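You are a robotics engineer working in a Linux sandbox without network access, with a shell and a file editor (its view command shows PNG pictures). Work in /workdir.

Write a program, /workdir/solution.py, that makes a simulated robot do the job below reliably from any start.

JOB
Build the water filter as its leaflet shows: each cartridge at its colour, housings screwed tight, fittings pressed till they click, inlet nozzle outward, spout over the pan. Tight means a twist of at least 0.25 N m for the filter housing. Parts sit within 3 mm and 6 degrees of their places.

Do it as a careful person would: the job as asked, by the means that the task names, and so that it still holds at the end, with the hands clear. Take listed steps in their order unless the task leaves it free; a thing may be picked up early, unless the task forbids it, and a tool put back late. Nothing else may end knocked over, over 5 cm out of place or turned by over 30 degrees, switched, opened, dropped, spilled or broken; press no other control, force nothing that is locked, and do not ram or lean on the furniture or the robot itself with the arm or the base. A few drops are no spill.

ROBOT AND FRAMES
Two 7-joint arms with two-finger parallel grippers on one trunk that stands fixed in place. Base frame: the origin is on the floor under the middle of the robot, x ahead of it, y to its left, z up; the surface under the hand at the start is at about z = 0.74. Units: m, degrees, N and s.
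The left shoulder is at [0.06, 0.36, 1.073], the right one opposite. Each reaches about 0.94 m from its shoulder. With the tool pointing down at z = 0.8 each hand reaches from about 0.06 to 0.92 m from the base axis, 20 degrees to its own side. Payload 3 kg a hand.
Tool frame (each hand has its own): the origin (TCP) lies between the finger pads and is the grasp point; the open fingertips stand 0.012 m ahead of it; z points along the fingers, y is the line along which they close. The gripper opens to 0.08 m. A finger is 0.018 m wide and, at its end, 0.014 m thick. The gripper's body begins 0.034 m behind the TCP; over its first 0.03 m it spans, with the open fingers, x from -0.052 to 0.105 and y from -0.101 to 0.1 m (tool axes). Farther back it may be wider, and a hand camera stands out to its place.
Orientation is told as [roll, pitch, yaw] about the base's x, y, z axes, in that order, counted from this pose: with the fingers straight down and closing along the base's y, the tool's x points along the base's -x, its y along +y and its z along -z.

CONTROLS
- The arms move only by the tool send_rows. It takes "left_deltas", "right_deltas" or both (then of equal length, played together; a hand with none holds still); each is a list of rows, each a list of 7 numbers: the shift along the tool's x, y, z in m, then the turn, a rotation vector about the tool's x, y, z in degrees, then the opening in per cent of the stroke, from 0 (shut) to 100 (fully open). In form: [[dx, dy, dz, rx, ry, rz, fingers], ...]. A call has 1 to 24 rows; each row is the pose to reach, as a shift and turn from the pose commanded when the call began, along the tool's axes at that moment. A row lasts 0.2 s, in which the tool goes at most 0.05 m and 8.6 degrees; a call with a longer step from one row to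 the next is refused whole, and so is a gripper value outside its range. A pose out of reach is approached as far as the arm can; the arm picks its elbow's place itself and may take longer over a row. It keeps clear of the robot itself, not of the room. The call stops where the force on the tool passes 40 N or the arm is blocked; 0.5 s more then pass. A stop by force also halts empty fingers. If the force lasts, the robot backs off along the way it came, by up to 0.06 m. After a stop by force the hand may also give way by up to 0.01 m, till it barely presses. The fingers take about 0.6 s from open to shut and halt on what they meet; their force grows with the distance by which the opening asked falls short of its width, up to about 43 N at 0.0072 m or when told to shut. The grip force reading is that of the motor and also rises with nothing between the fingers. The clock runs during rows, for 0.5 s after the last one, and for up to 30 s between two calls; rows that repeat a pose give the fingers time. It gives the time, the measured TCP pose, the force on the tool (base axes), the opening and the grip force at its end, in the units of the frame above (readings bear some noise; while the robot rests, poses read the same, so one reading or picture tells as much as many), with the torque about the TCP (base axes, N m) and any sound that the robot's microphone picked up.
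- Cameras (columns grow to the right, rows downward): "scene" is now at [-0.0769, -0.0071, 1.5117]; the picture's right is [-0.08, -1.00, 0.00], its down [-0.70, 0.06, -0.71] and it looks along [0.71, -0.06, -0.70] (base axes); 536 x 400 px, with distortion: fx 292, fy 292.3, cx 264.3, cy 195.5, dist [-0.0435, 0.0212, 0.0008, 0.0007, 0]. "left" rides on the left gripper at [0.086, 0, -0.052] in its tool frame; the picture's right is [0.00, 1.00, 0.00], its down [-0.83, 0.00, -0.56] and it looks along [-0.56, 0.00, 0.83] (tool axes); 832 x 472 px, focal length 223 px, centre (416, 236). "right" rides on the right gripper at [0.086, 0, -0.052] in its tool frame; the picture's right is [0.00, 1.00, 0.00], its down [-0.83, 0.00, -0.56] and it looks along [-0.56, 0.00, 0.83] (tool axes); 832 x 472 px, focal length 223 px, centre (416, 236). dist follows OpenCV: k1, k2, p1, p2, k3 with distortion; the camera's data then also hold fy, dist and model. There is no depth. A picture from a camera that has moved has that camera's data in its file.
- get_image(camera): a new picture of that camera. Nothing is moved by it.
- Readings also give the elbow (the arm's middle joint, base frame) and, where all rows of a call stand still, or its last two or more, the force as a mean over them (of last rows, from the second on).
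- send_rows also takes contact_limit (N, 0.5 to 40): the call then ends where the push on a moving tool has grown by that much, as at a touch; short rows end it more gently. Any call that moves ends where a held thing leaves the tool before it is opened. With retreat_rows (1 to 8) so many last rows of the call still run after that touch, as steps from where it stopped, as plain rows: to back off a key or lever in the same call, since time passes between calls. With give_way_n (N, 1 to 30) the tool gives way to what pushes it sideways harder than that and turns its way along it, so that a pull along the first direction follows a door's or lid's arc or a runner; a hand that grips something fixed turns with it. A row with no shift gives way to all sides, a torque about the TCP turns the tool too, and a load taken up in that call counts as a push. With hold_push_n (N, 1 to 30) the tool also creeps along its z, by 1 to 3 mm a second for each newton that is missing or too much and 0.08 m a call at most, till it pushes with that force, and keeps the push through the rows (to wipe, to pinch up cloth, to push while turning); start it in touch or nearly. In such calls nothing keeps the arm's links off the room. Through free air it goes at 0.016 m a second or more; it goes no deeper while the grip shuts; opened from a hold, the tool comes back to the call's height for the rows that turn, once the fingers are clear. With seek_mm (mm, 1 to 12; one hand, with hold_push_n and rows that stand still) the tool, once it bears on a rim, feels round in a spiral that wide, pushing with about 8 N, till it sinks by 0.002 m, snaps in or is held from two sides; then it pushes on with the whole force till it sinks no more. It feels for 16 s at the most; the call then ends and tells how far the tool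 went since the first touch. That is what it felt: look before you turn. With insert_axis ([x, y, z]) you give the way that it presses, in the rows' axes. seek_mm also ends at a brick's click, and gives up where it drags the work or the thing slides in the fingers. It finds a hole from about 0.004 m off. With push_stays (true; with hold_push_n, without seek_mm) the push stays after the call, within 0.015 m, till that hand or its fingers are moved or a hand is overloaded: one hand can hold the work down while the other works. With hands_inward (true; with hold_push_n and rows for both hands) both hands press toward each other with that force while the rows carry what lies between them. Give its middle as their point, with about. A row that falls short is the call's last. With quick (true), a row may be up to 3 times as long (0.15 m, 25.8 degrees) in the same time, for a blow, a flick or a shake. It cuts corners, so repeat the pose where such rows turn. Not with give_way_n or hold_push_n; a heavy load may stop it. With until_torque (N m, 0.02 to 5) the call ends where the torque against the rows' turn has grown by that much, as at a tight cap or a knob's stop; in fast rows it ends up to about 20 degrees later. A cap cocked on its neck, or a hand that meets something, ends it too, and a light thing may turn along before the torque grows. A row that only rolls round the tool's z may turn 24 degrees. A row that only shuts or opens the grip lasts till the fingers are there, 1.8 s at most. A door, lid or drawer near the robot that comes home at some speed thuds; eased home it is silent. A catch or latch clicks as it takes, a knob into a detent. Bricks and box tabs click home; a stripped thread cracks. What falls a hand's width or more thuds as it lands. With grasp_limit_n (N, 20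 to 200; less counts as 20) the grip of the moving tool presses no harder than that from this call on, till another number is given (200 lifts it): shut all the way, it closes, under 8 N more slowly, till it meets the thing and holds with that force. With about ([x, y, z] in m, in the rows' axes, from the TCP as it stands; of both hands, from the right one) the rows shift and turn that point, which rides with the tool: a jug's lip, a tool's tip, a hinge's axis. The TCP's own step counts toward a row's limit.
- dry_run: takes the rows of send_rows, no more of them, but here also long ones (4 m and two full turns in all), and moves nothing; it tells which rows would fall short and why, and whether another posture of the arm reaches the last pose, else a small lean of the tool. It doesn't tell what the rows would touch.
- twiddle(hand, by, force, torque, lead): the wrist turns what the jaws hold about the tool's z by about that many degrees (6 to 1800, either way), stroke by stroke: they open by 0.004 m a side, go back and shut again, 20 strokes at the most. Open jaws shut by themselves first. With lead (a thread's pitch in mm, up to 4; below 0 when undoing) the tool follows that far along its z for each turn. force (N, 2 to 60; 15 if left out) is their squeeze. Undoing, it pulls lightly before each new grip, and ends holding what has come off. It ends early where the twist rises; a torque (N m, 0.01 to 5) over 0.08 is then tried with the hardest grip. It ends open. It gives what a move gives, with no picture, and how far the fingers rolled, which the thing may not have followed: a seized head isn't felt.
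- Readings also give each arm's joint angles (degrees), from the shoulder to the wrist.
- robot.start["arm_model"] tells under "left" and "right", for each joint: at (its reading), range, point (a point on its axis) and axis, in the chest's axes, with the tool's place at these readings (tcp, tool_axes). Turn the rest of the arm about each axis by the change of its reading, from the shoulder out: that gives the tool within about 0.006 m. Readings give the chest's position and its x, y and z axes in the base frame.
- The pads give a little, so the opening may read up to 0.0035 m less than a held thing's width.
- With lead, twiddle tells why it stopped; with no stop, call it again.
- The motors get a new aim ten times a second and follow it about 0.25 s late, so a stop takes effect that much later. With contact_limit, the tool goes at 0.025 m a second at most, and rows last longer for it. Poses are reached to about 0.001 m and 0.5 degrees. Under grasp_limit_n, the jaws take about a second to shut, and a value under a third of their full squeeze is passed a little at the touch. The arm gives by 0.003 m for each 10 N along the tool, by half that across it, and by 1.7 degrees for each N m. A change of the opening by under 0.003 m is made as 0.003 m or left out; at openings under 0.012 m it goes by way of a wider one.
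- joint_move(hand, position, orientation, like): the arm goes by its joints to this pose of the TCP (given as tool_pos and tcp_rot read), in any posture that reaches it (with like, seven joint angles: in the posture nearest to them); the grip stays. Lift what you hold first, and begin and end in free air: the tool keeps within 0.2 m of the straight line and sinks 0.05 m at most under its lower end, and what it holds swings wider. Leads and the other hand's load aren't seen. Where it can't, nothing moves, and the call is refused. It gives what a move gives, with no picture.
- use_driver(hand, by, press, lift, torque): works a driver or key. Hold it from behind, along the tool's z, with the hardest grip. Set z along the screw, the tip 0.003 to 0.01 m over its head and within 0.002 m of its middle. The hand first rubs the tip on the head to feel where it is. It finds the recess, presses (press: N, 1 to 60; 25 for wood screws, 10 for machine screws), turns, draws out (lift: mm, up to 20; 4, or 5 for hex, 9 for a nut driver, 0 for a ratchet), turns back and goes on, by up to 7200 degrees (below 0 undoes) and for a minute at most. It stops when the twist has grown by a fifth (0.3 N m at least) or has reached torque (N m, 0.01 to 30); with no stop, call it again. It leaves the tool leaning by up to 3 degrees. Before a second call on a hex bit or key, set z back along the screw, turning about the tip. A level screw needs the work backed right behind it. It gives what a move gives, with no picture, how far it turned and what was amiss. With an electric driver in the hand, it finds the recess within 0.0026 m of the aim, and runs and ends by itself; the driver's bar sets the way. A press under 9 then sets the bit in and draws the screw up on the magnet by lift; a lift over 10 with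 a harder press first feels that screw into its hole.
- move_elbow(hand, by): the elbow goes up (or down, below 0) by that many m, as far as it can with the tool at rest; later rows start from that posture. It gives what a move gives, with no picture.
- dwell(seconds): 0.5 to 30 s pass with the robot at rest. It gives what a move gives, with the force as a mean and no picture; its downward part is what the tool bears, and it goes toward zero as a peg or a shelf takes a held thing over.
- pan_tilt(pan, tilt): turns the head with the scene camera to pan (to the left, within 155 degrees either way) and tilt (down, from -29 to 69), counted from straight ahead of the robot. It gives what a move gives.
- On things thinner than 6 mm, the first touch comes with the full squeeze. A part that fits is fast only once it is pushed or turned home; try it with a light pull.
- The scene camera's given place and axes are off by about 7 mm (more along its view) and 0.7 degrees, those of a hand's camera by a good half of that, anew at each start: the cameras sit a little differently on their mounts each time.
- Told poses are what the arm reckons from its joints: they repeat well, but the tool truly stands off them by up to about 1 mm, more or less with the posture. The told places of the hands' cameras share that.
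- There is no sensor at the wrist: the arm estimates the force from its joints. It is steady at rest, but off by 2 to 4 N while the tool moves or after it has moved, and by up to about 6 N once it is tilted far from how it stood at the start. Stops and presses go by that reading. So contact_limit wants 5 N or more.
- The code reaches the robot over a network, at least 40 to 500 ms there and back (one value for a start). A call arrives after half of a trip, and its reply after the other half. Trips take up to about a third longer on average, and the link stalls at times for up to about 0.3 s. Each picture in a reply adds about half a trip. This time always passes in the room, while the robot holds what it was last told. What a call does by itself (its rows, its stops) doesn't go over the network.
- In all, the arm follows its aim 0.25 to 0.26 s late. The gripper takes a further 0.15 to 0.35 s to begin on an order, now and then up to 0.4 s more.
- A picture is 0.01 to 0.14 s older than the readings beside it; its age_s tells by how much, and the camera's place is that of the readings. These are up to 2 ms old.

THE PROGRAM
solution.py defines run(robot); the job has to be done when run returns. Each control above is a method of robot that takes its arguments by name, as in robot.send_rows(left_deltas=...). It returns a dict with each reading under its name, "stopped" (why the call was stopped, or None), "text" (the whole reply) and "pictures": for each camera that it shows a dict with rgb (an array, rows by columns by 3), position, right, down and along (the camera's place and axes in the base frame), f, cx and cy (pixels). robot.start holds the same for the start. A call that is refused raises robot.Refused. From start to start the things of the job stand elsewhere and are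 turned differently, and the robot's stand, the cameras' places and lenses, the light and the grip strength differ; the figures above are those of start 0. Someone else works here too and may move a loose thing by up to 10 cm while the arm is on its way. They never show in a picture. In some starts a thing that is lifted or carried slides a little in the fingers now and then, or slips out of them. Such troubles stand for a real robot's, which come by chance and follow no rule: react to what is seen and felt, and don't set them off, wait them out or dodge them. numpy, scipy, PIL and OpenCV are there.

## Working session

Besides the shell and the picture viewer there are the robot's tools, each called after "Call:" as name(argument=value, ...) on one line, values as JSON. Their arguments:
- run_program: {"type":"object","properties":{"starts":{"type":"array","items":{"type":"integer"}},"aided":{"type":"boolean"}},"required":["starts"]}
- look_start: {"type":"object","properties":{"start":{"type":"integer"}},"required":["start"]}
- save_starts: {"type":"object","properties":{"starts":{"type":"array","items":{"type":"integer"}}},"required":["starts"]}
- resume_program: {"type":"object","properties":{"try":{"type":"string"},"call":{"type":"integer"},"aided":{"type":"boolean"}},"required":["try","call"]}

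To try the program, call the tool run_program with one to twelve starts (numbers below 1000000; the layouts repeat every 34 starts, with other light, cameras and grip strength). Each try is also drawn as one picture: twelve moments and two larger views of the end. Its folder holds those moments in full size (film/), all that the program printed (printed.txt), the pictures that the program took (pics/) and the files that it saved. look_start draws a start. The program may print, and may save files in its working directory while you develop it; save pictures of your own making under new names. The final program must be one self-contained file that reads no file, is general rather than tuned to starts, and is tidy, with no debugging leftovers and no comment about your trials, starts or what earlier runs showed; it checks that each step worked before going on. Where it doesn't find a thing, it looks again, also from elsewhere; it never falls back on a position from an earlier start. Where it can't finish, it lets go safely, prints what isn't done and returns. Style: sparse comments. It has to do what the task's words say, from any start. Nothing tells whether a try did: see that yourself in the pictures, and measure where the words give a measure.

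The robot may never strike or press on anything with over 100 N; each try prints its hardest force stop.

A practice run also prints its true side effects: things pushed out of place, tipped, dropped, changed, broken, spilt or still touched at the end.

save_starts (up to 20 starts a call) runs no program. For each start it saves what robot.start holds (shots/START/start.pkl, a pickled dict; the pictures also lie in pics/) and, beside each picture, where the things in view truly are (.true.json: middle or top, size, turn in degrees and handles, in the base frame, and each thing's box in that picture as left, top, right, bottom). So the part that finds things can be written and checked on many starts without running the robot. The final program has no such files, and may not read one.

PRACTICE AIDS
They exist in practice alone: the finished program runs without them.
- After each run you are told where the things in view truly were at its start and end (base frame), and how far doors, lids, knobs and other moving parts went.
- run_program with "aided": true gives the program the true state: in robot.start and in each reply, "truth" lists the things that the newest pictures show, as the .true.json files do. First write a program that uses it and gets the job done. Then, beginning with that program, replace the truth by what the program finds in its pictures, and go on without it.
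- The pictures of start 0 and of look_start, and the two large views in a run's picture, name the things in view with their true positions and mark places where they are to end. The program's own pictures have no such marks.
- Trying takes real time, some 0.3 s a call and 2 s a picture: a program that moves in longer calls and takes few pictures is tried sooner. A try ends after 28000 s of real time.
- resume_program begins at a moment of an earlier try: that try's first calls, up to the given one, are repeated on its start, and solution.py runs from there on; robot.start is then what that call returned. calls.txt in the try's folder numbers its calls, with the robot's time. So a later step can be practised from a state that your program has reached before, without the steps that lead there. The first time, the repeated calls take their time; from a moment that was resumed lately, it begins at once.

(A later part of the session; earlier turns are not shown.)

```bash
cd /workdir; cat src/a_geom.py src/b_models.py
```

```text
import copy
import itertools

import cv2
import numpy as np
from scipy import ndimage
from scipy.optimize import least_squares
from scipy.spatial.transform import Rotation

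# Geometry. Poses are 4x4 matrices, single or stacked; shapes are written in mm and held in m.

X, Y, Z = np.eye(3)
SAME = np.eye(4)
RANDOM = np.random.default_rng(0)


def norm(v):
    return np.linalg.norm(v, axis=-1)


def unit(v):
    return v / (norm(v)[..., None] + 1e-12)


def frame(R=np.eye(3), p=(0, 0, 0)):
    T = np.tile(SAME, np.broadcast_shapes(np.shape(R)[:-2], np.shape(p)[:-1]) + (1, 1))
    T[..., :3, :3], T[..., :3, 3] = R, p
    return T


def place(T):
    return T[..., :3, 3]


def shift(*p):
    return frame(p=p[0] if len(p) == 1 else p)


def spin(vector):
    vector = np.asarray(vector, float)
    return frame(Rotation.from_rotvec(vector.reshape(-1, 3)).as_matrix().reshape(*vector.shape, 3))


def turn(axis, degrees):
    return spin(unit(np.asarray(axis, float)) * np.radians(degrees)[..., None])


def inverse(T):
    R = T[..., :3, :3].swapaxes(-1, -2)
    return frame(R, -(R @ T[..., :3, 3:])[..., 0])


def apply(T, points):
    return np.asarray(points) @ T[..., :3, :3].swapaxes(-1, -2) + (place(T) if T.ndim == 2 else place(T)[..., None, :])


def rotvec(T):
    return Rotation.from_matrix(T[..., :3, :3].reshape(-1, 3, 3)).as_rotvec().reshape(*T.shape[:-2], 3)


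def angle(a, b):
    return np.degrees(np.arccos(np.clip((unit(a) * unit(b)).sum(-1), -1, 1)))


def swing(a, b):
    """The smallest turn that takes direction a to direction b."""
    return turn(np.cross(a, b) + 1e-9 * np.cross(a, [0.6, 0.8, 1e-3]), angle(a, b))


def about(point, T):
    return shift(point) @ T @ shift(-np.asarray(point))


def nudge(T, step):
    """T shifted by step[:3] and turned about its own origin by step[3:], along the outer axes."""
    return shift(step[..., :3]) @ about(place(T), spin(step[..., 3:])) @ T


def between(a, b, share):
    step = np.r_[place(b) - place(a), rotvec(b @ inverse(a))]
    return nudge(a, np.asarray(share)[..., None] * step)


def spread(half, step):
    n = max(1, int(2 * half / step))
    return (np.arange(n) + 0.5) / n * 2 - 1


def circle(radius, step, least=6):
    a = np.linspace(0, 2 * np.pi, max(least, int(2 * np.pi * radius / step)), endpoint=False)
    return np.c_[np.cos(a), np.sin(a), a * 0]


class Solid:
    """A box, or a cylinder along its own z that may be hollow."""

    def __init__(self, pose, half, colour, is_round=False, bore=0.0):
        self.pose, self.half, self.colour, self.is_round, self.bore = pose, np.array(half), colour, is_round, bore

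    def moved(self, T):
        return Solid(T @ self.pose, self.half, self.colour, self.is_round, self.bore)

    def local(self, points):
        return (points - place(self.pose)) @ self.pose[:3, :3]

    def corners(self):
        return apply(self.pose, self.half * list(itertools.product((-1, 1), repeat=3)))

    def distance(self, points):
        x, y, z = np.moveaxis(self.local(points), -1, 0)
        if self.is_round:
            radius = np.sqrt(x * x + y * y)
            x, y = np.maximum(radius - self.half[0], (self.bore or -1) - radius), -1
        else:
            x, y = abs(x) - self.half[0], abs(y) - self.half[1]
        z = abs(z) - self.half[2]
        outside = np.sqrt(np.maximum(x, 0) ** 2 + np.maximum(y, 0) ** 2 + np.maximum(z, 0) ** 2)
        return outside + np.minimum(np.maximum(np.maximum(x, y), z), 0)

    def cast(self, eye, rays, shrink=0.0):
        """The multiple of each ray at which it first meets the solid, or infinity."""
        o = np.moveaxis(self.local(eye), -1, 0)
        d = np.moveaxis(rays @ self.pose[:3, :3], -1, 0) + 1e-12
        half, enter, leave = self.half - shrink, -np.inf, np.inf
        for k in (2,) if self.is_round else (0, 1, 2):
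            middle, span = -o[k] / d[k], half[k] / abs(d[k])
            enter, leave = np.maximum(enter, middle - span), np.minimum(leave, middle + span)
        if self.is_round:
            square = d[0] ** 2 + d[1] ** 2
            middle = -(o[0] * d[0] + o[1] * d[1]) / square
            miss = o[0] ** 2 + o[1] ** 2 - middle ** 2 * square
            span = np.sqrt(np.maximum(half[0] ** 2 - miss, 0) / square)
            enter, leave = np.maximum(enter, middle - span), np.minimum(leave, middle + span)
            if self.bore:
                span = np.sqrt(np.maximum((self.bore + shrink) ** 2 - miss, 0) / square)
                enter = np.where(abs(enter - middle) < span, middle + span, enter)
        return np.where((enter < leave) & (enter > 0), enter, np.inf)

    def outline(self, eye, step):
        """Points and directions along the edges and the silhouette, hidden ones too."""
        points, along = [], []
        if self.is_round:
            for radius, end in itertools.product(filter(None, (self.half[0], self.bore)), (-1, 1)):
                ring = circle(radius, step, 12)
                points.append(ring * radius + Z * end * self.half[2])
                along.append(np.cross(Z, ring))
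            o, t = self.local(eye), spread(self.half[2], step)
            for side in (-1, 1):
                a = np.arctan2(o[1], o[0]) + side * np.arccos(min(1, self.half[0] / (np.hypot(o[0], o[1]) + 1e-9)))
                points.append(np.c_[t * 0 + np.cos(a), t * 0 + np.sin(a), t] * self.half)
                along.append(np.tile(Z, (len(t), 1)))
        else:
            for k, u, v in itertools.product(range(3), (-1, 1), (-1, 1)):
                t = spread(self.half[k], step)
                points.append(np.roll(np.c_[t, t * 0 + u, t * 0 + v], k, 1) * self.half)
                along.append(np.tile(np.eye(3)[k], (len(t), 1)))
        return apply(self.pose, np.vstack(points)), np.vstack(along) @ self.pose[:3, :3].T

    def patches(self, step):
        """Middles of small pieces of the surface, and their outward areas."""
        points, areas, (a, _, h) = [], [], self.half
        if self.is_round:
            heights = spread(h, step) * h
            for (radius, side), z in itertools.product(((a, 1), (self.bore, -1))[:1 + bool(self.bore)], heights):
                ring = circle(radius, step)
                points.append(ring * radius + Z * z)
                areas.append(ring * side * 4 * np.pi * radius * h / len(ring) / len(heights))
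            radii = (a + self.bore) / 2 + spread((a - self.bore) / 2, step) * (a - self.bore) / 2
            for radius, end in itertools.product(radii, (-1, 1)):
                ring = circle(radius, step, 3)
                points.append(ring * radius + Z * end * h)
                areas.append(ring * 0 + Z * end * 2 * np.pi * radius * (a - self.bore) / len(ring) / len(radii))
        else:
            for k, end in itertools.product(range(3), (-1, 1)):
                _, b, c = np.roll(self.half, -k)
                face = np.roll(list(itertools.product([end], spread(b, step), spread(c, step))), k, 1)
                points.append(face * self.half)
                areas.append(face * 0 + np.eye(3)[k] * end * 4 * b * c / len(face))
        return apply(self.pose, np.vstack(points)), np.vstack(areas) @ self.pose[:3, :3].T


def rod(a, b, diameter, colour='', bore=0.0):
    a, b = np.array(a) / 1e3, np.array(b) / 1e3
    half = diameter / 2e3, diameter / 2e3, norm(b - a) / 2
    return Solid(shift((a + b) / 2) @ swing(Z, unit(b - a)), half, colour, True, bore / 2e3)


def post(z0, z1, diameter, colour='', bore=0.0, at=(0, 0)):
    return rod((*at, z0), (*at, z1), diameter, colour, bore)


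def block(xs, ys, zs, colour=''):
    bounds = np.array([xs, ys, zs]) / 1e3
    return Solid(shift(bounds.mean(1)), abs(bounds[:, 1] - bounds[:, 0]) / 2, colour)


def moved(T, solids):
    return [solid.moved(T) for solid in solids]


def distance(solids, points):
    return np.min([solid.distance(points) for solid in solids], 0)


def cast(solids, eye, rays, shrink=0.0):
    return np.min([solid.cast(eye, rays, shrink) for solid in solids], 0)


class Cloud:
    """Points all over some solids, in small groups, for testing many poses against obstacles at once."""

    def __init__(self, solids, step):
        points = np.vstack([p for s in solids for p in (s.patches(step)[0], s.outline(X, step)[0])])
        self.points = points[distance(solids, points) > -1e-4]
        groups = [self.points]
        while len(groups[0]) > 24:
            groups = [half for g in groups for half in np.array_split(g[g[:, np.ptp(g, axis=0).argmax()].argsort()], 2)]
        self.groups = np.array([np.resize(g, groups[0].shape) for g in groups])
        self.middles = self.groups.mean(1)
        self.radii = norm(self.groups - self.middles[:, None]).max(1)

    def clearance(self, poses, obstacles, cap=0.02):
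        """The least distance to the obstacles at each pose; it is exact between -2 mm and cap."""
        poses = poses.reshape(-1, 4, 4)
        least, size = np.full(len(poses), cap), norm(self.points).max()
        for solid in obstacles:
            near = np.flatnonzero((solid.distance(place(poses)) < size + least) & (least > -0.002))
            if len(near):
                n, g = np.nonzero(solid.distance(apply(poses[near], self.middles)) < self.radii + least[near, None])
                np.minimum.at(least, near[n], solid.distance(apply(poses[near[n]], self.groups[g])).min(1))
        return least


# The things. Places are in the frame of the filter's base: origin under its middle, z from the floor.

TABLE = 0.740
BOSSES = [(40, 125), (40, 40), (40, -45)]
RING_STANDS = [(-45, 340), (-45, 250), (50, -365)]


def tray(x, y, wall, zs, colour, at=(0, 0)):
    sides = [block((s * (x - wall), s * x), (-y, y), zs, colour) for s in (-1, 1)]
    sides += [block((wall - x, x - wall), (s * (y - wall), s * y), zs, colour) for s in (-1, 1)]
    return moved(shift(at[0] / 1e3, at[1] / 1e3, 0), sides)


SOCKETS = [post(780, 793, 18.5, 'grey', 12, (-50, 150)),
           *[post(780, 791.3, 16.5, 'grey', 8.6, (-50, y)) for y in (110, 74, 44, 8, -24)],
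           post(780, 791.4, 21.6, 'grey', 12.5, (-50, -66)), post(780, 797, 18.4, 'grey', 8.8, (45, -135)),
           *tray(34, 32, 3, (780, 784.4), 'grey', (-40, -135))]
MOUNTS = [solid for at in BOSSES for solid in (post(780, 791.7, 42.4, 'white', at=at), post(791.7, 808, 12.7, 'white', at=at))]
LABELS = [block((-5.75, 5.75), (y - 27.5, y + 27.5), (779.9, 780.3), colour)
          for (_, y), colour in zip(BOSSES, ('white', 'black', 'orange'))]
SLAB = [block((-81, 81), (-176, 176), (749, 779), 'any'), block((-79, 79), (-174, 174), (770, 780), 'pale')]
BOARD = [block((-90, 180), (-421, 421), (700, 749), 'board'),
         *[post(749, 760.5, 21, 'board', 8, (143, y)) for y in (128, 92, 48, 12, -45)],
         post(749, 761.2, 25, 'board', 12, (143, -110)), post(749, 767, 18, 'board', 8, (155, -185)),
         *[solid for (x, y), d, w in [(at, 42.6, 28) for at in RING_STANDS] + [((135, -330), 18, 18)]
           for solid in (post(749, 760, d, 'board', at=(x, y)), block((x - 5, x + 5), (y - w, y + w), (749, 758), 'board'))]]
ROOM = [block((-500, 500), (-660, 640), (600, 740), 'table'),
        block((0, 30), (-900, 900), (0, 310), 'any').moved(shift(0.239, 0, TABLE) @ turn(Y, 30)),
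        block((-600, 600), (635, 800), (0, 2000), 'any'),
        block((-103, 196), (-660, -437), (740, 845), 'any')]
FIXED = ROOM + BOARD + SLAB + SOCKETS + MOUNTS + LABELS


def fingers(gap):
    g = gap * 500
    return [block((-x, x), (s * (g + y0), s * (g + y1)), zs, 'any') for s in (-1, 1) for x, y0, y1, zs in
            ((9, 0, 14, (-7, 12)), (10, 4, 19, (-14, -7)), (10.5, 5, 23, (-22, -14)), (10.5, 5, 26.5, (-40, -22)))]


def pads(gap):
    return [block((-9, 9), (s * gap * 500, s * (gap * 500 + 9)), (-5.2, 8.9), 'black') for s in (-1, 1)]


PALM = [block((-22, 22), (-101, 101), (-44, -34), 'any'), block((-31, 31), (-103, 103), (-112, -44), 'any'),
        block((-52, 0), (-19, 19), (-82, -46), 'any'),
        block((-16, 16), (-20, 20), (-26, 0), 'any').moved(shift(0.086, 0, -0.052) @ turn(Y, -34.3)),
        rod((28, 0, -95), (90, 0, -70), 24, 'any'), post(-170, -110, 92, 'any'),
        rod((0, 0, -138), (40, -95, -138), 50, 'any')]


def sphere_points(n):
    k = np.arange(n) + 0.5
    z, a = 1 - 2 * k / n, k * np.pi * (3 - 5 ** 0.5)
    return np.c_[np.sqrt(1 - z * z) * np.cos(a), np.sqrt(1 - z * z) * np.sin(a), z]


DIRECTIONS = sphere_points(160)


class Kind:
    """What a part looks like and how it can be held. It is written upright on z = 0 and kept about its middle.

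    turns is how many places round z look alike (0: all); with ends, it is the same upside down.
    A grip is two ends of the line that the pads press on, the width there, and the closing axis (None: any across z).
    key is the colour that gives it away, upright how much likelier it stands than not, homes the stands made for it.
    """

    def __init__(self, name, solids, grips=(), key='', turns=0, ends=False, upright=0.0, homes=()):
        self.name, self.key, self.turns, self.ends, self.upright = name, key, turns, ends, upright
        heights = np.vstack([s.outline(X, 1)[0] for s in solids])[:, 2]
        self.middle = (heights.min() + heights.max()) / 2
        self.solids = moved(shift(0, 0, -self.middle), solids)
        self.grips = [(np.array(line) / 1e3 - Z * self.middle, width / 1e3, axis) for line, width, axis in grips]
        self.homes = [self.standing(*home) for home in homes]
        self.seen = [s for s in self.solids if s.colour != 'clear']
        step = np.sqrt(sum(norm(s.patches(0.01)[1]).sum() for s in self.seen) / 300)
        pieces = [(*s.patches(step), s.colour) for s in self.seen]
        points, areas = np.vstack([p for p, _, _ in pieces]), np.vstack([a for _, a, _ in pieces])
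        outer = distance(self.seen, points + unit(areas) * 3e-4) > 0
        self.points, self.areas = points[outer].astype(np.float32), areas[outer].astype(np.float32)
        self.colours = np.concatenate([[c] * len(p) for p, _, c in pieces])[outer]
        lifted = self.points + unit(self.areas) * 3e-4
        self.open_to = np.isinf(cast(self.seen, lifted, DIRECTIONS[:, None]))
        self.cloud = Cloud(self.solids, max(0.003, step))
        self.radius = norm(self.cloud.points).max()

    def standing(self, x, y, z, yaw=0):
        return shift(x / 1e3, y / 1e3, z / 1e3 + self.middle) @ turn(Z, yaw)


def girth(z0, z1, width, axis=None):
    return ((0, 0, z0), (0, 0, z1)), width, axis


def cartridge(name, body, caps):
    return Kind(name + ' cartridge', [post(0, 4, 32.6, caps, 14.5), post(4, 91, 32, body, 14.5), post(91, 95, 32.6, caps, 14.5)],
                [girth(4, 91, 32)], body, ends=True)


ARCH = [(0, 0, 32), (0, 0, 115), (-3.5, 0, 128), (-13, 0, 139), (-26, 0, 143.7), (-62, 0, 145), (-74, 0, 142),
        (-83, 0, 132.5), (-85.8, 0, 121), (-85.9, 0, 104)]
SPOUT = Kind('spout', [post(0, 9, 8, 'metal'), post(9, 32, 19, 'metal'), *[rod(a, b, 9.5, 'metal') for a, b in zip(ARCH, ARCH[1:])]],
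             [girth(45, 115, 9.5, Y), (((0, 0, 110), (-4, 0, 130)), 9.5, Y)], 'metal', turns=1, homes=[(155, -185, 758, 15)])
LINK = Kind('link tube', [*[post(*sizes, 'white', at=(0, y)) for y in (-18, 18) for sizes in ((0, 9, 8), (9, 29, 15.2), (29, 30.8, 11))],
                          rod((0, -18, 22.8), (0, 18, 22.8), 10.2, 'blue')],
            [girth(9, 29, 51.2, Y), (((0, -9, 22.8), (0, 9, 22.8)), 10.2, X), *[(((0, y, 9), (0, y, 29)), 15.2, X) for y in (-18, 18)]],
            'blue', turns=2)
SIEVE = Kind('inlet sieve', [post(0, 26, 11, 'red')], [girth(0, 26, 11)], 'red', ends=True)
VALVE = Kind('tap valve', [post(0, 10.3, 12, 'brass'), post(10.3, 21.7, 17.6, 'brass'), post(21.7, 32, 7.5, 'brass')],
             [girth(10.3, 21.7, 17.6)], 'brass')
STOPPER = Kind('flush stopper', [post(0, 9, 8, 'black'), post(9, 24.7, 15.6, 'black')], [girth(9, 24.7, 15.6)], 'black')
ELBOW = Kind('inlet elbow', [post(0, 28, 27, 'white', 20), post(28, 37.5, 27, 'white'), post(37.5, 40, 22.5, 'white'),
                             rod((0, 10, 32), (0, 27, 32), 13, 'white'), rod((0, 27, 32), (0, 30.7, 32), 11, 'red')],
             [girth(0, 37.5, 27)], 'white', turns=1)
COLLAR = Kind('spout collar', [post(0, 5.5, 33, 'metal', 19.6), post(5.5, 9, 28, 'metal', 19.6)], [girth(0, 5.5, 33)],
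              'metal', upright=0.15, homes=[(135, -330, 758)])
PAN = Kind('drip pan', [block((-27.4, 27.4), (-25.3, 25.3), (0, 2.5), 'black'), *tray(29.7, 27.6, 2.3, (0, 18), 'black')],
           [girth(0, 18, 56, Y), girth(0, 18, 60, X)], 'black', turns=2, upright=0.15)
KNOB = Kind('tap knob', [post(0, 11, 29.5, 'blue', 8), post(11, 15, 29.5, 'blue'), post(15, 17, 26.5, 'blue')],
            [girth(0, 15, 29.5)], 'blue', upright=0.15)
RING = Kind('sealing ring', [post(0, 4, 54, 'black', 44)], [girth(0, 4, 54)], 'black', ends=True,
            homes=[(x, y, 758) for x, y in RING_STANDS])
GRID = Kind('drip grid', [*[block((x - 2, x + 2), (-24, 24), (10, 12.5), 'metal') for x in range(-24, 25, 8)],
                          *[block((-26, 26), (s * 20, s * 23.5), (0, 10), 'metal') for s in (-1, 1)],
                          block((-10, 10), (-1.25, 1.25), (12.5, 24.5), 'metal')],
            [girth(12.5, 24.5, 2.5, Y), girth(0, 12.5, 48, Y)], 'metal', turns=2, upright=0.1)
CARTRIDGES = [cartridge('sediment', 'white', 'blue'), cartridge('carbon', 'black', 'white'), cartridge('mineral', 'orange', 'white')]
HOUSING = Kind('filter housing', [post(0, 14, 55.3, 'blue', 46), post(14, 104.4, 51, 'clear', 46),
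                                  post(104.4, 118, 55.3, 'blue'), post(118, 121, 51, 'blue')],
               [girth(104.4, 118, 55.3), girth(26, 92, 51)], 'blue')
```

```bash
cd /workdir; cat src/d_arm.py src/f_plan.py
```

```text
# The arms.

DOWN = frame(np.diag([-1.0, 1.0, -1.0]))
PALM_CLOUD = Cloud(PALM, 0.012)
FINGER_CLOUD = Cloud(fingers(0)[4:], 0.004)


class Trouble(Exception):
    """A step didn't go as it should."""


def hand_clearance(poses, gap, obstacles, cap=0.02):
    """Room round the hand at each pose; its body counts as 4 mm thicker than it is."""
    room = PALM_CLOUD.clearance(poses, obstacles, cap + 0.004) - 0.004
    for side in (SAME, turn(Z, 180)):
        room = np.minimum(room, FINGER_CLOUD.clearance(poses @ side @ shift(0, gap / 2, 0), obstacles, cap))
    return room


class Arm:
    """One arm. Its anchor turns the poses it tells into the frame of the filter's base; its mount is the camera's pose on the tool."""

    def __init__(self, robot, side):
        self.robot, self.side, self.sign = robot, side, 1 if side == 'left' else -1
        model, picture = robot.start['arm_model'][side], robot.start['pictures'][side]
        chest = frame(np.array(robot.start['chest axes']).T, robot.start['chest position'])
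        self.zero, self.limits = np.radians(model['at']), np.radians(model['range']).T
        self.pivots, self.axes = apply(chest, model['point']), unit(np.array(model['axis']) @ chest[:3, :3].T)
        self.tool = chest @ frame(np.array(model['tool_axes']).T, model['tcp'])
        self.read(robot.start)
        u, _, v = np.linalg.svd(np.c_[picture['right'], picture['down'], picture['along']])
        self.anchor, self.mount, self.balance = SAME, inverse(self.told) @ frame(u @ v, picture['position']), np.ones(3)
        self.opening, self.load, self.heard = self.gap, None, ''

    @property
    def pose(self):
        return self.anchor @ self.told

    def read(self, reply):
        get = lambda name: np.array(reply[f'{self.side}_{name}'])
        self.told = frame(Rotation.from_euler('xyz', get('tcp_rot'), degrees=True).as_matrix(), get('tool_pos')) @ DOWN
        self.gap, self.force, self.q = float(get('finger_gap')), get('contact_force'), np.radians(get('joint angles'))
        self.stopped, self.text = reply['stopped'], reply['text']

    def chain(self, q):
        """Tool poses, and each joint's pivot and axis, for rows of joint angles."""
        T, pivots, axes = self.anchor, [], []
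        for pivot, axis, change in zip(self.pivots, self.axes, (q - self.zero).T):
            K = np.cross(np.eye(3), axis)
            R = np.eye(3) + np.sin(change)[:, None, None] * K + (1 - np.cos(change))[:, None, None] * (K @ K)
            T = T @ frame(R, pivot - R @ pivot)
            pivots.append(T[:, :3, :3] @ pivot + place(T))
            axes.append(T[:, :3, :3] @ axis)
        return T @ self.tool, np.stack(pivots, 1), np.stack(axes, 1)

    def strain(self, q):
        """How awkward postures are, and the slope of that."""
        easy, weight = np.radians([0, 20, 0, 100, 0, 60, -45]), np.array([0.15, 0.1, 0.4, 0.1, 0.1, 0.1, 0.02])
        over = q - np.clip(q, self.limits[0] + 0.45, self.limits[1] - 0.45)
        return (weight * (q - easy) ** 2 + 6 * over ** 2).sum(-1), 2 * weight * (q - easy) + 12 * over

    def converge(self, goals, q, ease=0.0):
        """Joint angles for the goals, going on from q; NaN where there are none."""
        q = np.array(np.broadcast_to(q, (len(goals), 7)))
        for k in range(45 if ease else 15):
            tool, pivots, axes = self.chain(q)
            error = np.c_[place(goals) - place(tool), 0.3 * rotvec(goals @ inverse(tool))]
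            J = np.concatenate([np.cross(axes, place(tool)[:, None] - pivots), 0.3 * axes], 2)
            pull = -ease * (k < 35) * self.strain(q)[1]
            rest = error - (pull[:, None] @ J)[:, 0]
            step = pull + (J @ np.linalg.solve(J.swapaxes(1, 2) @ J + 2e-4 * np.eye(6), rest[..., None]))[..., 0]
            step /= np.maximum(1, abs(step).max(1, keepdims=True) / 0.35)
            q = np.clip(q + step, self.limits[0] + 0.1, self.limits[1] - 0.1)
        return np.where(norm(error)[:, None] < 0.001, q, np.nan)

    def link_clearance(self, q, obstacles):
        _, pivots, axes = self.chain(q)
        elbow, wrist, across, up = pivots[:, 3], pivots[:, 5], axes[:, 5], pivots[:, 6]
        up = up + axes[:, 6] * ((wrist - up) * axes[:, 6]).sum(1, keepdims=True)
        balls = [(elbow, 0.11), (up, 0.062), ((up + wrist) / 2, 0.06), (wrist + 0.07 * across, 0.06),
                 (wrist - 0.07 * across, 0.06), *[(wrist + (elbow - wrist) * t, 0.085) for t in (0.2, 0.45, 0.7)],
                 (wrist, 0.065)]
        return (distance(obstacles, np.stack([b for b, _ in balls], 1)) - [r for _, r in balls]).min(1)

    def postures(self, goals, obstacles):
        """The easiest posture for each goal and its cost, which is infinite where there is none."""
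        seeds = np.radians([[0, 20, 0, 100, j5, 60, j7] for j5, j7 in ((0, -45), (60, -160), (-60, 70), (60, 70), (-60, -160))])
        q = self.converge(np.repeat(goals, len(seeds), 0), np.tile(seeds, (len(goals), 1)), 0.25)
        cost, found = np.full(len(q), np.inf), np.isfinite(q[:, 0])
        if found.any():
            cost[found] = np.where(self.link_clearance(q[found], obstacles) > 0.005, self.strain(q[found])[0], np.inf)
        best = cost.reshape(len(goals), -1).argmin(1) + np.arange(len(goals)) * len(seeds)
        return q[best], cost[best]

    def clearance(self, poses, obstacles, cap=0.02):
        room = hand_clearance(poses, max(self.gap, self.opening), obstacles, cap)
        if self.load:
            room = np.minimum(room, self.load.kind.cloud.clearance(poses @ self.load.pose, obstacles, cap))
        return room

    def call(self, control, **arguments):
        try:
            self.read(getattr(self.robot, control)(**arguments))
        except self.robot.Refused as refusal:
            raise Trouble(f'{control} was refused: {refusal}')

    def send(self, poses, **options):
        """Play the poses as rows; True if nothing stopped them."""
        for k in range(0, len(poses), 24):
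            steps = inverse(self.pose) @ poses[k:k + 24]
            rows = np.c_[place(steps), np.degrees(rotvec(steps)), np.full(len(steps), min(100, self.opening / 0.0008))]
            self.call('send_rows', **{self.side + '_deltas': rows.tolist()}, **options)
            if self.stopped or 'out of reach' in self.text:
                return False
        return True

    def slide(self, goal, step=0.02, **options):
        n = int(max(norm(place(goal) - place(self.pose)) / step, norm(rotvec(goal @ inverse(self.pose))) / 0.1)) + 1
        return self.send(between(self.pose, goal, np.arange(1, n + 1) / n), **options)

    def settle(self, goal):
        """Go to a pose close by, as exactly as the readings tell."""
        for _ in range(3):
            if norm(place(goal) - place(self.pose)) < 0.0003 and norm(rotvec(goal @ inverse(self.pose))) < 0.005:
                return
            if not self.slide(goal):
                raise Trouble(f'the arm did not get there: {self.stopped}')

    def grip(self, opening, **options):
        self.opening = opening
        self.send(self.pose[None], **options)

    def rest(self, seconds=0.5):
        self.call('dwell', seconds=seconds)

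    def look(self):
        self.rest()
        return View(self, self.robot.get_image(camera=self.side)['pictures'][self.side])

    def route(self, goal, q, obstacles):
        """Postures that lead to the goal through free air, no higher than need be; None if there are none."""
        ends, tight = self.chain(np.array([self.q, q]))[0], min(0, self.link_clearance(self.q[None], obstacles)[0])
        need = np.minimum(0.015, self.clearance(ends, obstacles) - 0.003)
        for height in (0, 0.82, 0.84, 0.86, 0.88, 0.91, 0.94, 0.98, 1.03, 1.08, 1.15):
            for back in (0, 0.1, 0.2, 0.3) if height > 0.95 else (0,):
                raised = ends.copy()
                raised[:, 2, 3] = np.maximum(raised[:, 2, 3], height)
                drawn = raised.copy()
                drawn[:, 0, 3] -= np.clip(drawn[:, 0, 3] + 0.2, 0, back)
                corners = self.converge(np.array([raised[0], drawn[0], drawn[1], raised[1]]), np.array([self.q, self.q, q, q]))
                stops = np.array([self.q, *corners[np.isfinite(corners[:, 0])], q])
                path = np.vstack([np.linspace(a, b, int(abs(b - a).max() / 0.025) + 2) for a, b in zip(stops, stops[1:])])
                poses = self.chain(path)[0]
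                slack = np.minimum((norm(place(poses)[:, None, :2] - place(ends)[:, :2]) * 0.3 + need).min(1), 0.015)
                if self.link_clearance(path, obstacles).min() > tight - 0.01 and (self.clearance(poses, obstacles) >= slack).all():
                    return stops

    def travel(self, goal, q, obstacles):
        stops = self.route(goal, q, obstacles)
        if stops is None:
            raise Trouble('there is no free way')
        path = [p for a, b in zip(stops, stops[1:]) if abs(b - a).max() > 0.02
                for p in np.linspace(a, b, int(abs(b - a).max() / 1.2) + 2)[1:]] or [q]
        for pose, like in zip([*self.chain(np.array(path))[0][:-1], goal], path):
            told = inverse(self.anchor) @ pose
            self.call('joint_move', hand=self.side, position=place(told).tolist(), like=np.degrees(like).tolist(),
                      orientation=Rotation.from_matrix((told @ DOWN)[:3, :3]).as_euler('xyz', degrees=True).tolist())
            if self.stopped:
                raise Trouble(f'the arm was stopped on its way: {self.stopped}')

    def reach(self, goal, obstacles):
        q, cost = self.postures(goal[None], obstacles)
        if not np.isfinite(cost[0]):
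            raise Trouble('the place is out of reach')
        self.travel(goal, q[0], obstacles)

    def solids(self):
        """The arm, roughly, as an obstacle for the other one."""
        pivots = self.chain(self.q[None])[1][0] * 1e3
        joints = [pivots[0], pivots[3], pivots[5], pivots[6]]
        return moved(self.pose, PALM + fingers(self.gap)) + [rod(a, b, 150, 'any') for a, b in zip(joints, joints[1:])]


# Choosing where to look from, and how to take a part so that it can be put where it has to go.

def lifted(poses, height):
    return shift(Z * np.asarray(height)[..., None]) @ poses


def viewpoints(arm, centre, size, obstacles, others=(), near=0.115):
    """Tool poses from which the camera sees a thing well, and from another side than the other eyes; with their costs."""
    sides = [Z] + [(turn(Z, a) @ turn(Y, t))[:3, 2] for t in (20, 38, 55) for a in range(0, 360, 30)]
    eyes = np.array([centre + side * (near + size) * k for side in sides for k in (1, 1.3, 1.7, 2.2)])
    probes = centre + DIRECTIONS[:100:5] * size * 0.6
    probes = probes[distance(obstacles, probes) > 0] if (distance(obstacles, probes) > 0).any() else probes
    costs = 6 * (cast(obstacles, eyes[:, None], probes - eyes[:, None]) < 0.98).mean(1) + 2 * np.log(norm(eyes - centre))
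    for other in others:
        costs += 3 * np.clip(1 - angle(eyes - centre, other - centre) / 55, 0, 1)
    turns = np.array([turn(Z, yaw) @ turn(Y, pitch) @ DOWN for yaw in range(0, 360, 30) for pitch in (0, 28)])
    tools = (shift(eyes)[:, None] @ turns @ shift(-place(arm.mount))).reshape(-1, 4, 4)
    costs = np.repeat(costs, len(turns)) + 0.3 * (1 + tools[:, 2, 2] > 0.01)
    local = apply(inverse(tools), probes)
    q = apply(inverse(arm.mount), local)
    hidden = cast(fingers(arm.gap) + PALM[:2], place(arm.mount), local - place(arm.mount)) < 1
    costs += 6 * (hidden | (abs(q[..., :2]) > q[..., 2:] * (1.3, 0.8)).any(-1)).mean(1)
    costs += 2 * norm(place(tools) - place(arm.pose)) + 0.35 * norm(rotvec(tools @ inverse(arm.pose)))
    best = np.argsort(costs)[:500]
    best = best[arm.clearance(tools[best], obstacles) > 0.018]
    return tools[best], costs[best]


def comfort(tools):
    """The cost of a tool's lean: none straight down, and infinite from below."""
    lean = angle(tools[..., :3, 2], -Z)
    return np.where(lean < 92, (lean / 60) ** 2, np.inf)


def holds(kind, pose):
    """Ways to hold a part. Each has a width, a middle, and tool poses that differ in place only, with their costs."""
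    level = unit(np.cross(Z, pose[2, :3]) + 1e-6 * X)
    steep = abs(pose[2, 2]) > 0.8
    for line, width, axis in kind.grips:
        across = [axis, -axis] if axis is not None else turn(Z, np.arange(0, 360, 15))[:, :3, :3] @ level
        length, along = norm(line[1] - line[0]), unit(line[1] - line[0])
        points = np.linspace(*line, int(length / 0.001) + 1)
        places = line.mean(0) + along * np.linspace(-1, 1, int(min(length, 0.03) / 0.002) + 7)[:, None] * (length / 2 + 0.007)
        for y in across:
            if abs(pose[2, :3] @ y) > 0.6:
                continue
            aside = np.cross(y, along)
            tcps = (places[:, None] + aside * np.arange(-0.006, 0.007, 0.002)[:, None]).reshape(-1, 3)
            for R in turn(y, np.arange(0, 360, 15 if steep else 7.5))[:, :3, :3] @ np.c_[aside, y, along]:
                if np.isfinite(comfort(pose @ frame(R))):
                    x, _, z = np.moveaxis((points - tcps[:, None]) @ R, -1, 0)
                    depth = np.minimum(0.009 - abs(x), np.minimum(z + 0.006, 0.011 - z))
                    span = np.clip(depth / 0.002, 0, 1).sum(1) * 0.001
                    costs = 2 * np.clip(1 - span / min(length + 0.001, 0.013), 0, 1) + 1.5 * np.clip(1 - depth.max(1) / 0.006, 0, 1) ** 2
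                    costs += 8 * norm(np.cross(tcps, pose[2, :3])) + 20 * abs(tcps @ aside) + 2 * abs(pose[2, :3] @ y)
                    fit = (depth.max(1) > 0.0022) & (span > min(0.0045, length * 0.7))
                    yield Hold(width, line.mean(0), axis, frame(R, tcps[fit]), costs[fit])


class Hold:
    def __init__(self, width, middle, axis, tools, costs):
        self.width, self.middle, self.axis, self.tools, self.costs = width, middle, axis, tools, costs


def room_cost(room):
    return np.where(room > 0.0003, 1.5 * np.clip(1 - room / 0.003, 0, 1) ** 2 + 0.4 * np.clip(1 - room / 0.008, 0, 1), np.inf)


def way_in(tools, gap, obstacles, heights=(0, 0.006, 0.014, 0.025, 0.04, 0.06)):
    """The least room round the open hand on its way straight down to each pose."""
    room = np.full(len(tools), 0.008)
    for height in heights:
        free = room > 0
        room[free] = np.minimum(room[free], hand_clearance(lifted(tools[free], height), gap, obstacles, 0.008))
    return room


class Plan:
    """An arm, a hold and how wide to open for it, the pose where the part is let go, and postures over both places."""

    def __init__(self, cost, arm, hold, tool, gap, target, postures):
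        self.cost, self.arm, self.hold, self.tool, self.gap = cost, arm, hold, tool, gap
        self.target, self.postures = target, postures


class Planner:
    """Plans for one part, as it lies now."""

    def __init__(self, part, obstacles):
        self.part, self.obstacles = part, obstacles
        self.holds = [hold for hold in holds(part.kind, part.pose) if len(hold.costs)]
        self.grasps, self.starts = {}, {}

    def grasp(self, k):
        """Those tool poses of a hold that the hand can get to, with their costs and openings."""
        if k not in self.grasps:
            hold, own = self.holds[k], moved(self.part.pose, self.part.kind.solids)
            tools = self.part.pose @ hold.tools
            free = np.flatnonzero(hand_clearance(tools, hold.width + 0.005, self.obstacles, 0.001) > 0.0003)
            free = free[hand_clearance(tools[free], hold.width + 0.0005, own, 0.001) > -0.0003]
            free = free[np.argsort(hold.costs[free])][:40]
            costs, gaps = np.full(len(free), np.inf), np.zeros(len(free))
            for spare, cost in ((0.016, 0), (0.009, 0.25), (0.005, 0.7)) if len(free) else ():
                gap = min(0.08, hold.width + spare)
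                cost = cost + hold.costs[free] + room_cost(way_in(tools[free], gap, self.obstacles + own) + 0.0)
                gaps[cost < costs], costs = gap, np.minimum(costs, cost)
            best = [n for n in np.argsort(costs)[:16] if np.isfinite(costs[n])]
            self.grasps[k] = hold.tools[free[best]], costs[best], gaps[best]
        return self.grasps[k]

    def best(self, targets, arms, lean=1.0, extra=0.0):
        """The cheapest plan that brings the part to one of the targets, or None. The lean at the target is weighted."""
        turns = np.array([hold.tools[0] for hold in self.holds])
        bounds = (comfort(self.part.pose @ turns) + [hold.costs.min() for hold in self.holds])[:, None]
        bounds = bounds + lean * comfort(targets @ turns[:, None]) + extra
        order = np.argsort(bounds + RANDOM.uniform(0, 0.3, bounds.shape), None)[:np.isfinite(bounds).sum()]
        plans, batch = [], []
        for n, (k, t) in enumerate(zip(*np.unravel_index(order, bounds.shape))):
            tools, costs, gaps = self.grasp(k)
            if len(tools):
                costs = costs + room_cost(way_in(targets[t] @ tools, min(0.08, self.holds[k].width + 0.007), self.obstacles))
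                j = costs.argmin()
                if np.isfinite(costs[j]):
                    cost = costs[j] + bounds[k, t] - self.holds[k].costs.min()
                    batch.append((cost, self.holds[k], tools[j], gaps[j], targets[t]))
            if len(batch) == 40 or batch and n == len(order) - 1:
                plans += self.reachable(batch, arms)
                batch = []
                if plans and (min(plan.cost for plan in plans) < bounds[k, t] + 2.5 or len(plans) > 60):
                    break
        return min(plans, key=lambda plan: plan.cost, default=None)

    def reachable(self, batch, arms):
        plans = []
        ends = np.array([[self.part.pose @ tool, target @ tool] for _, _, tool, _, target in batch]).reshape(-1, 4, 4)
        for arm, bias in arms:
            q, strain = arm.postures(ends, self.obstacles)
            above = arm.converge(lifted(ends, 0.05), np.nan_to_num(q))
            strain = np.where(np.isfinite(above[:, 0]), strain, np.inf).reshape(-1, 2)
            for (cost, *rest), strains, postures in zip(batch, strain, above.reshape(-1, 2, 7)):
                cost += bias + 0.5 * strains.sum() + 0.15 * abs(postures[0] - postures[1]).max()
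                if np.isfinite(cost):
                    plans.append(Plan(cost, arm, *rest, postures))
        return plans
```

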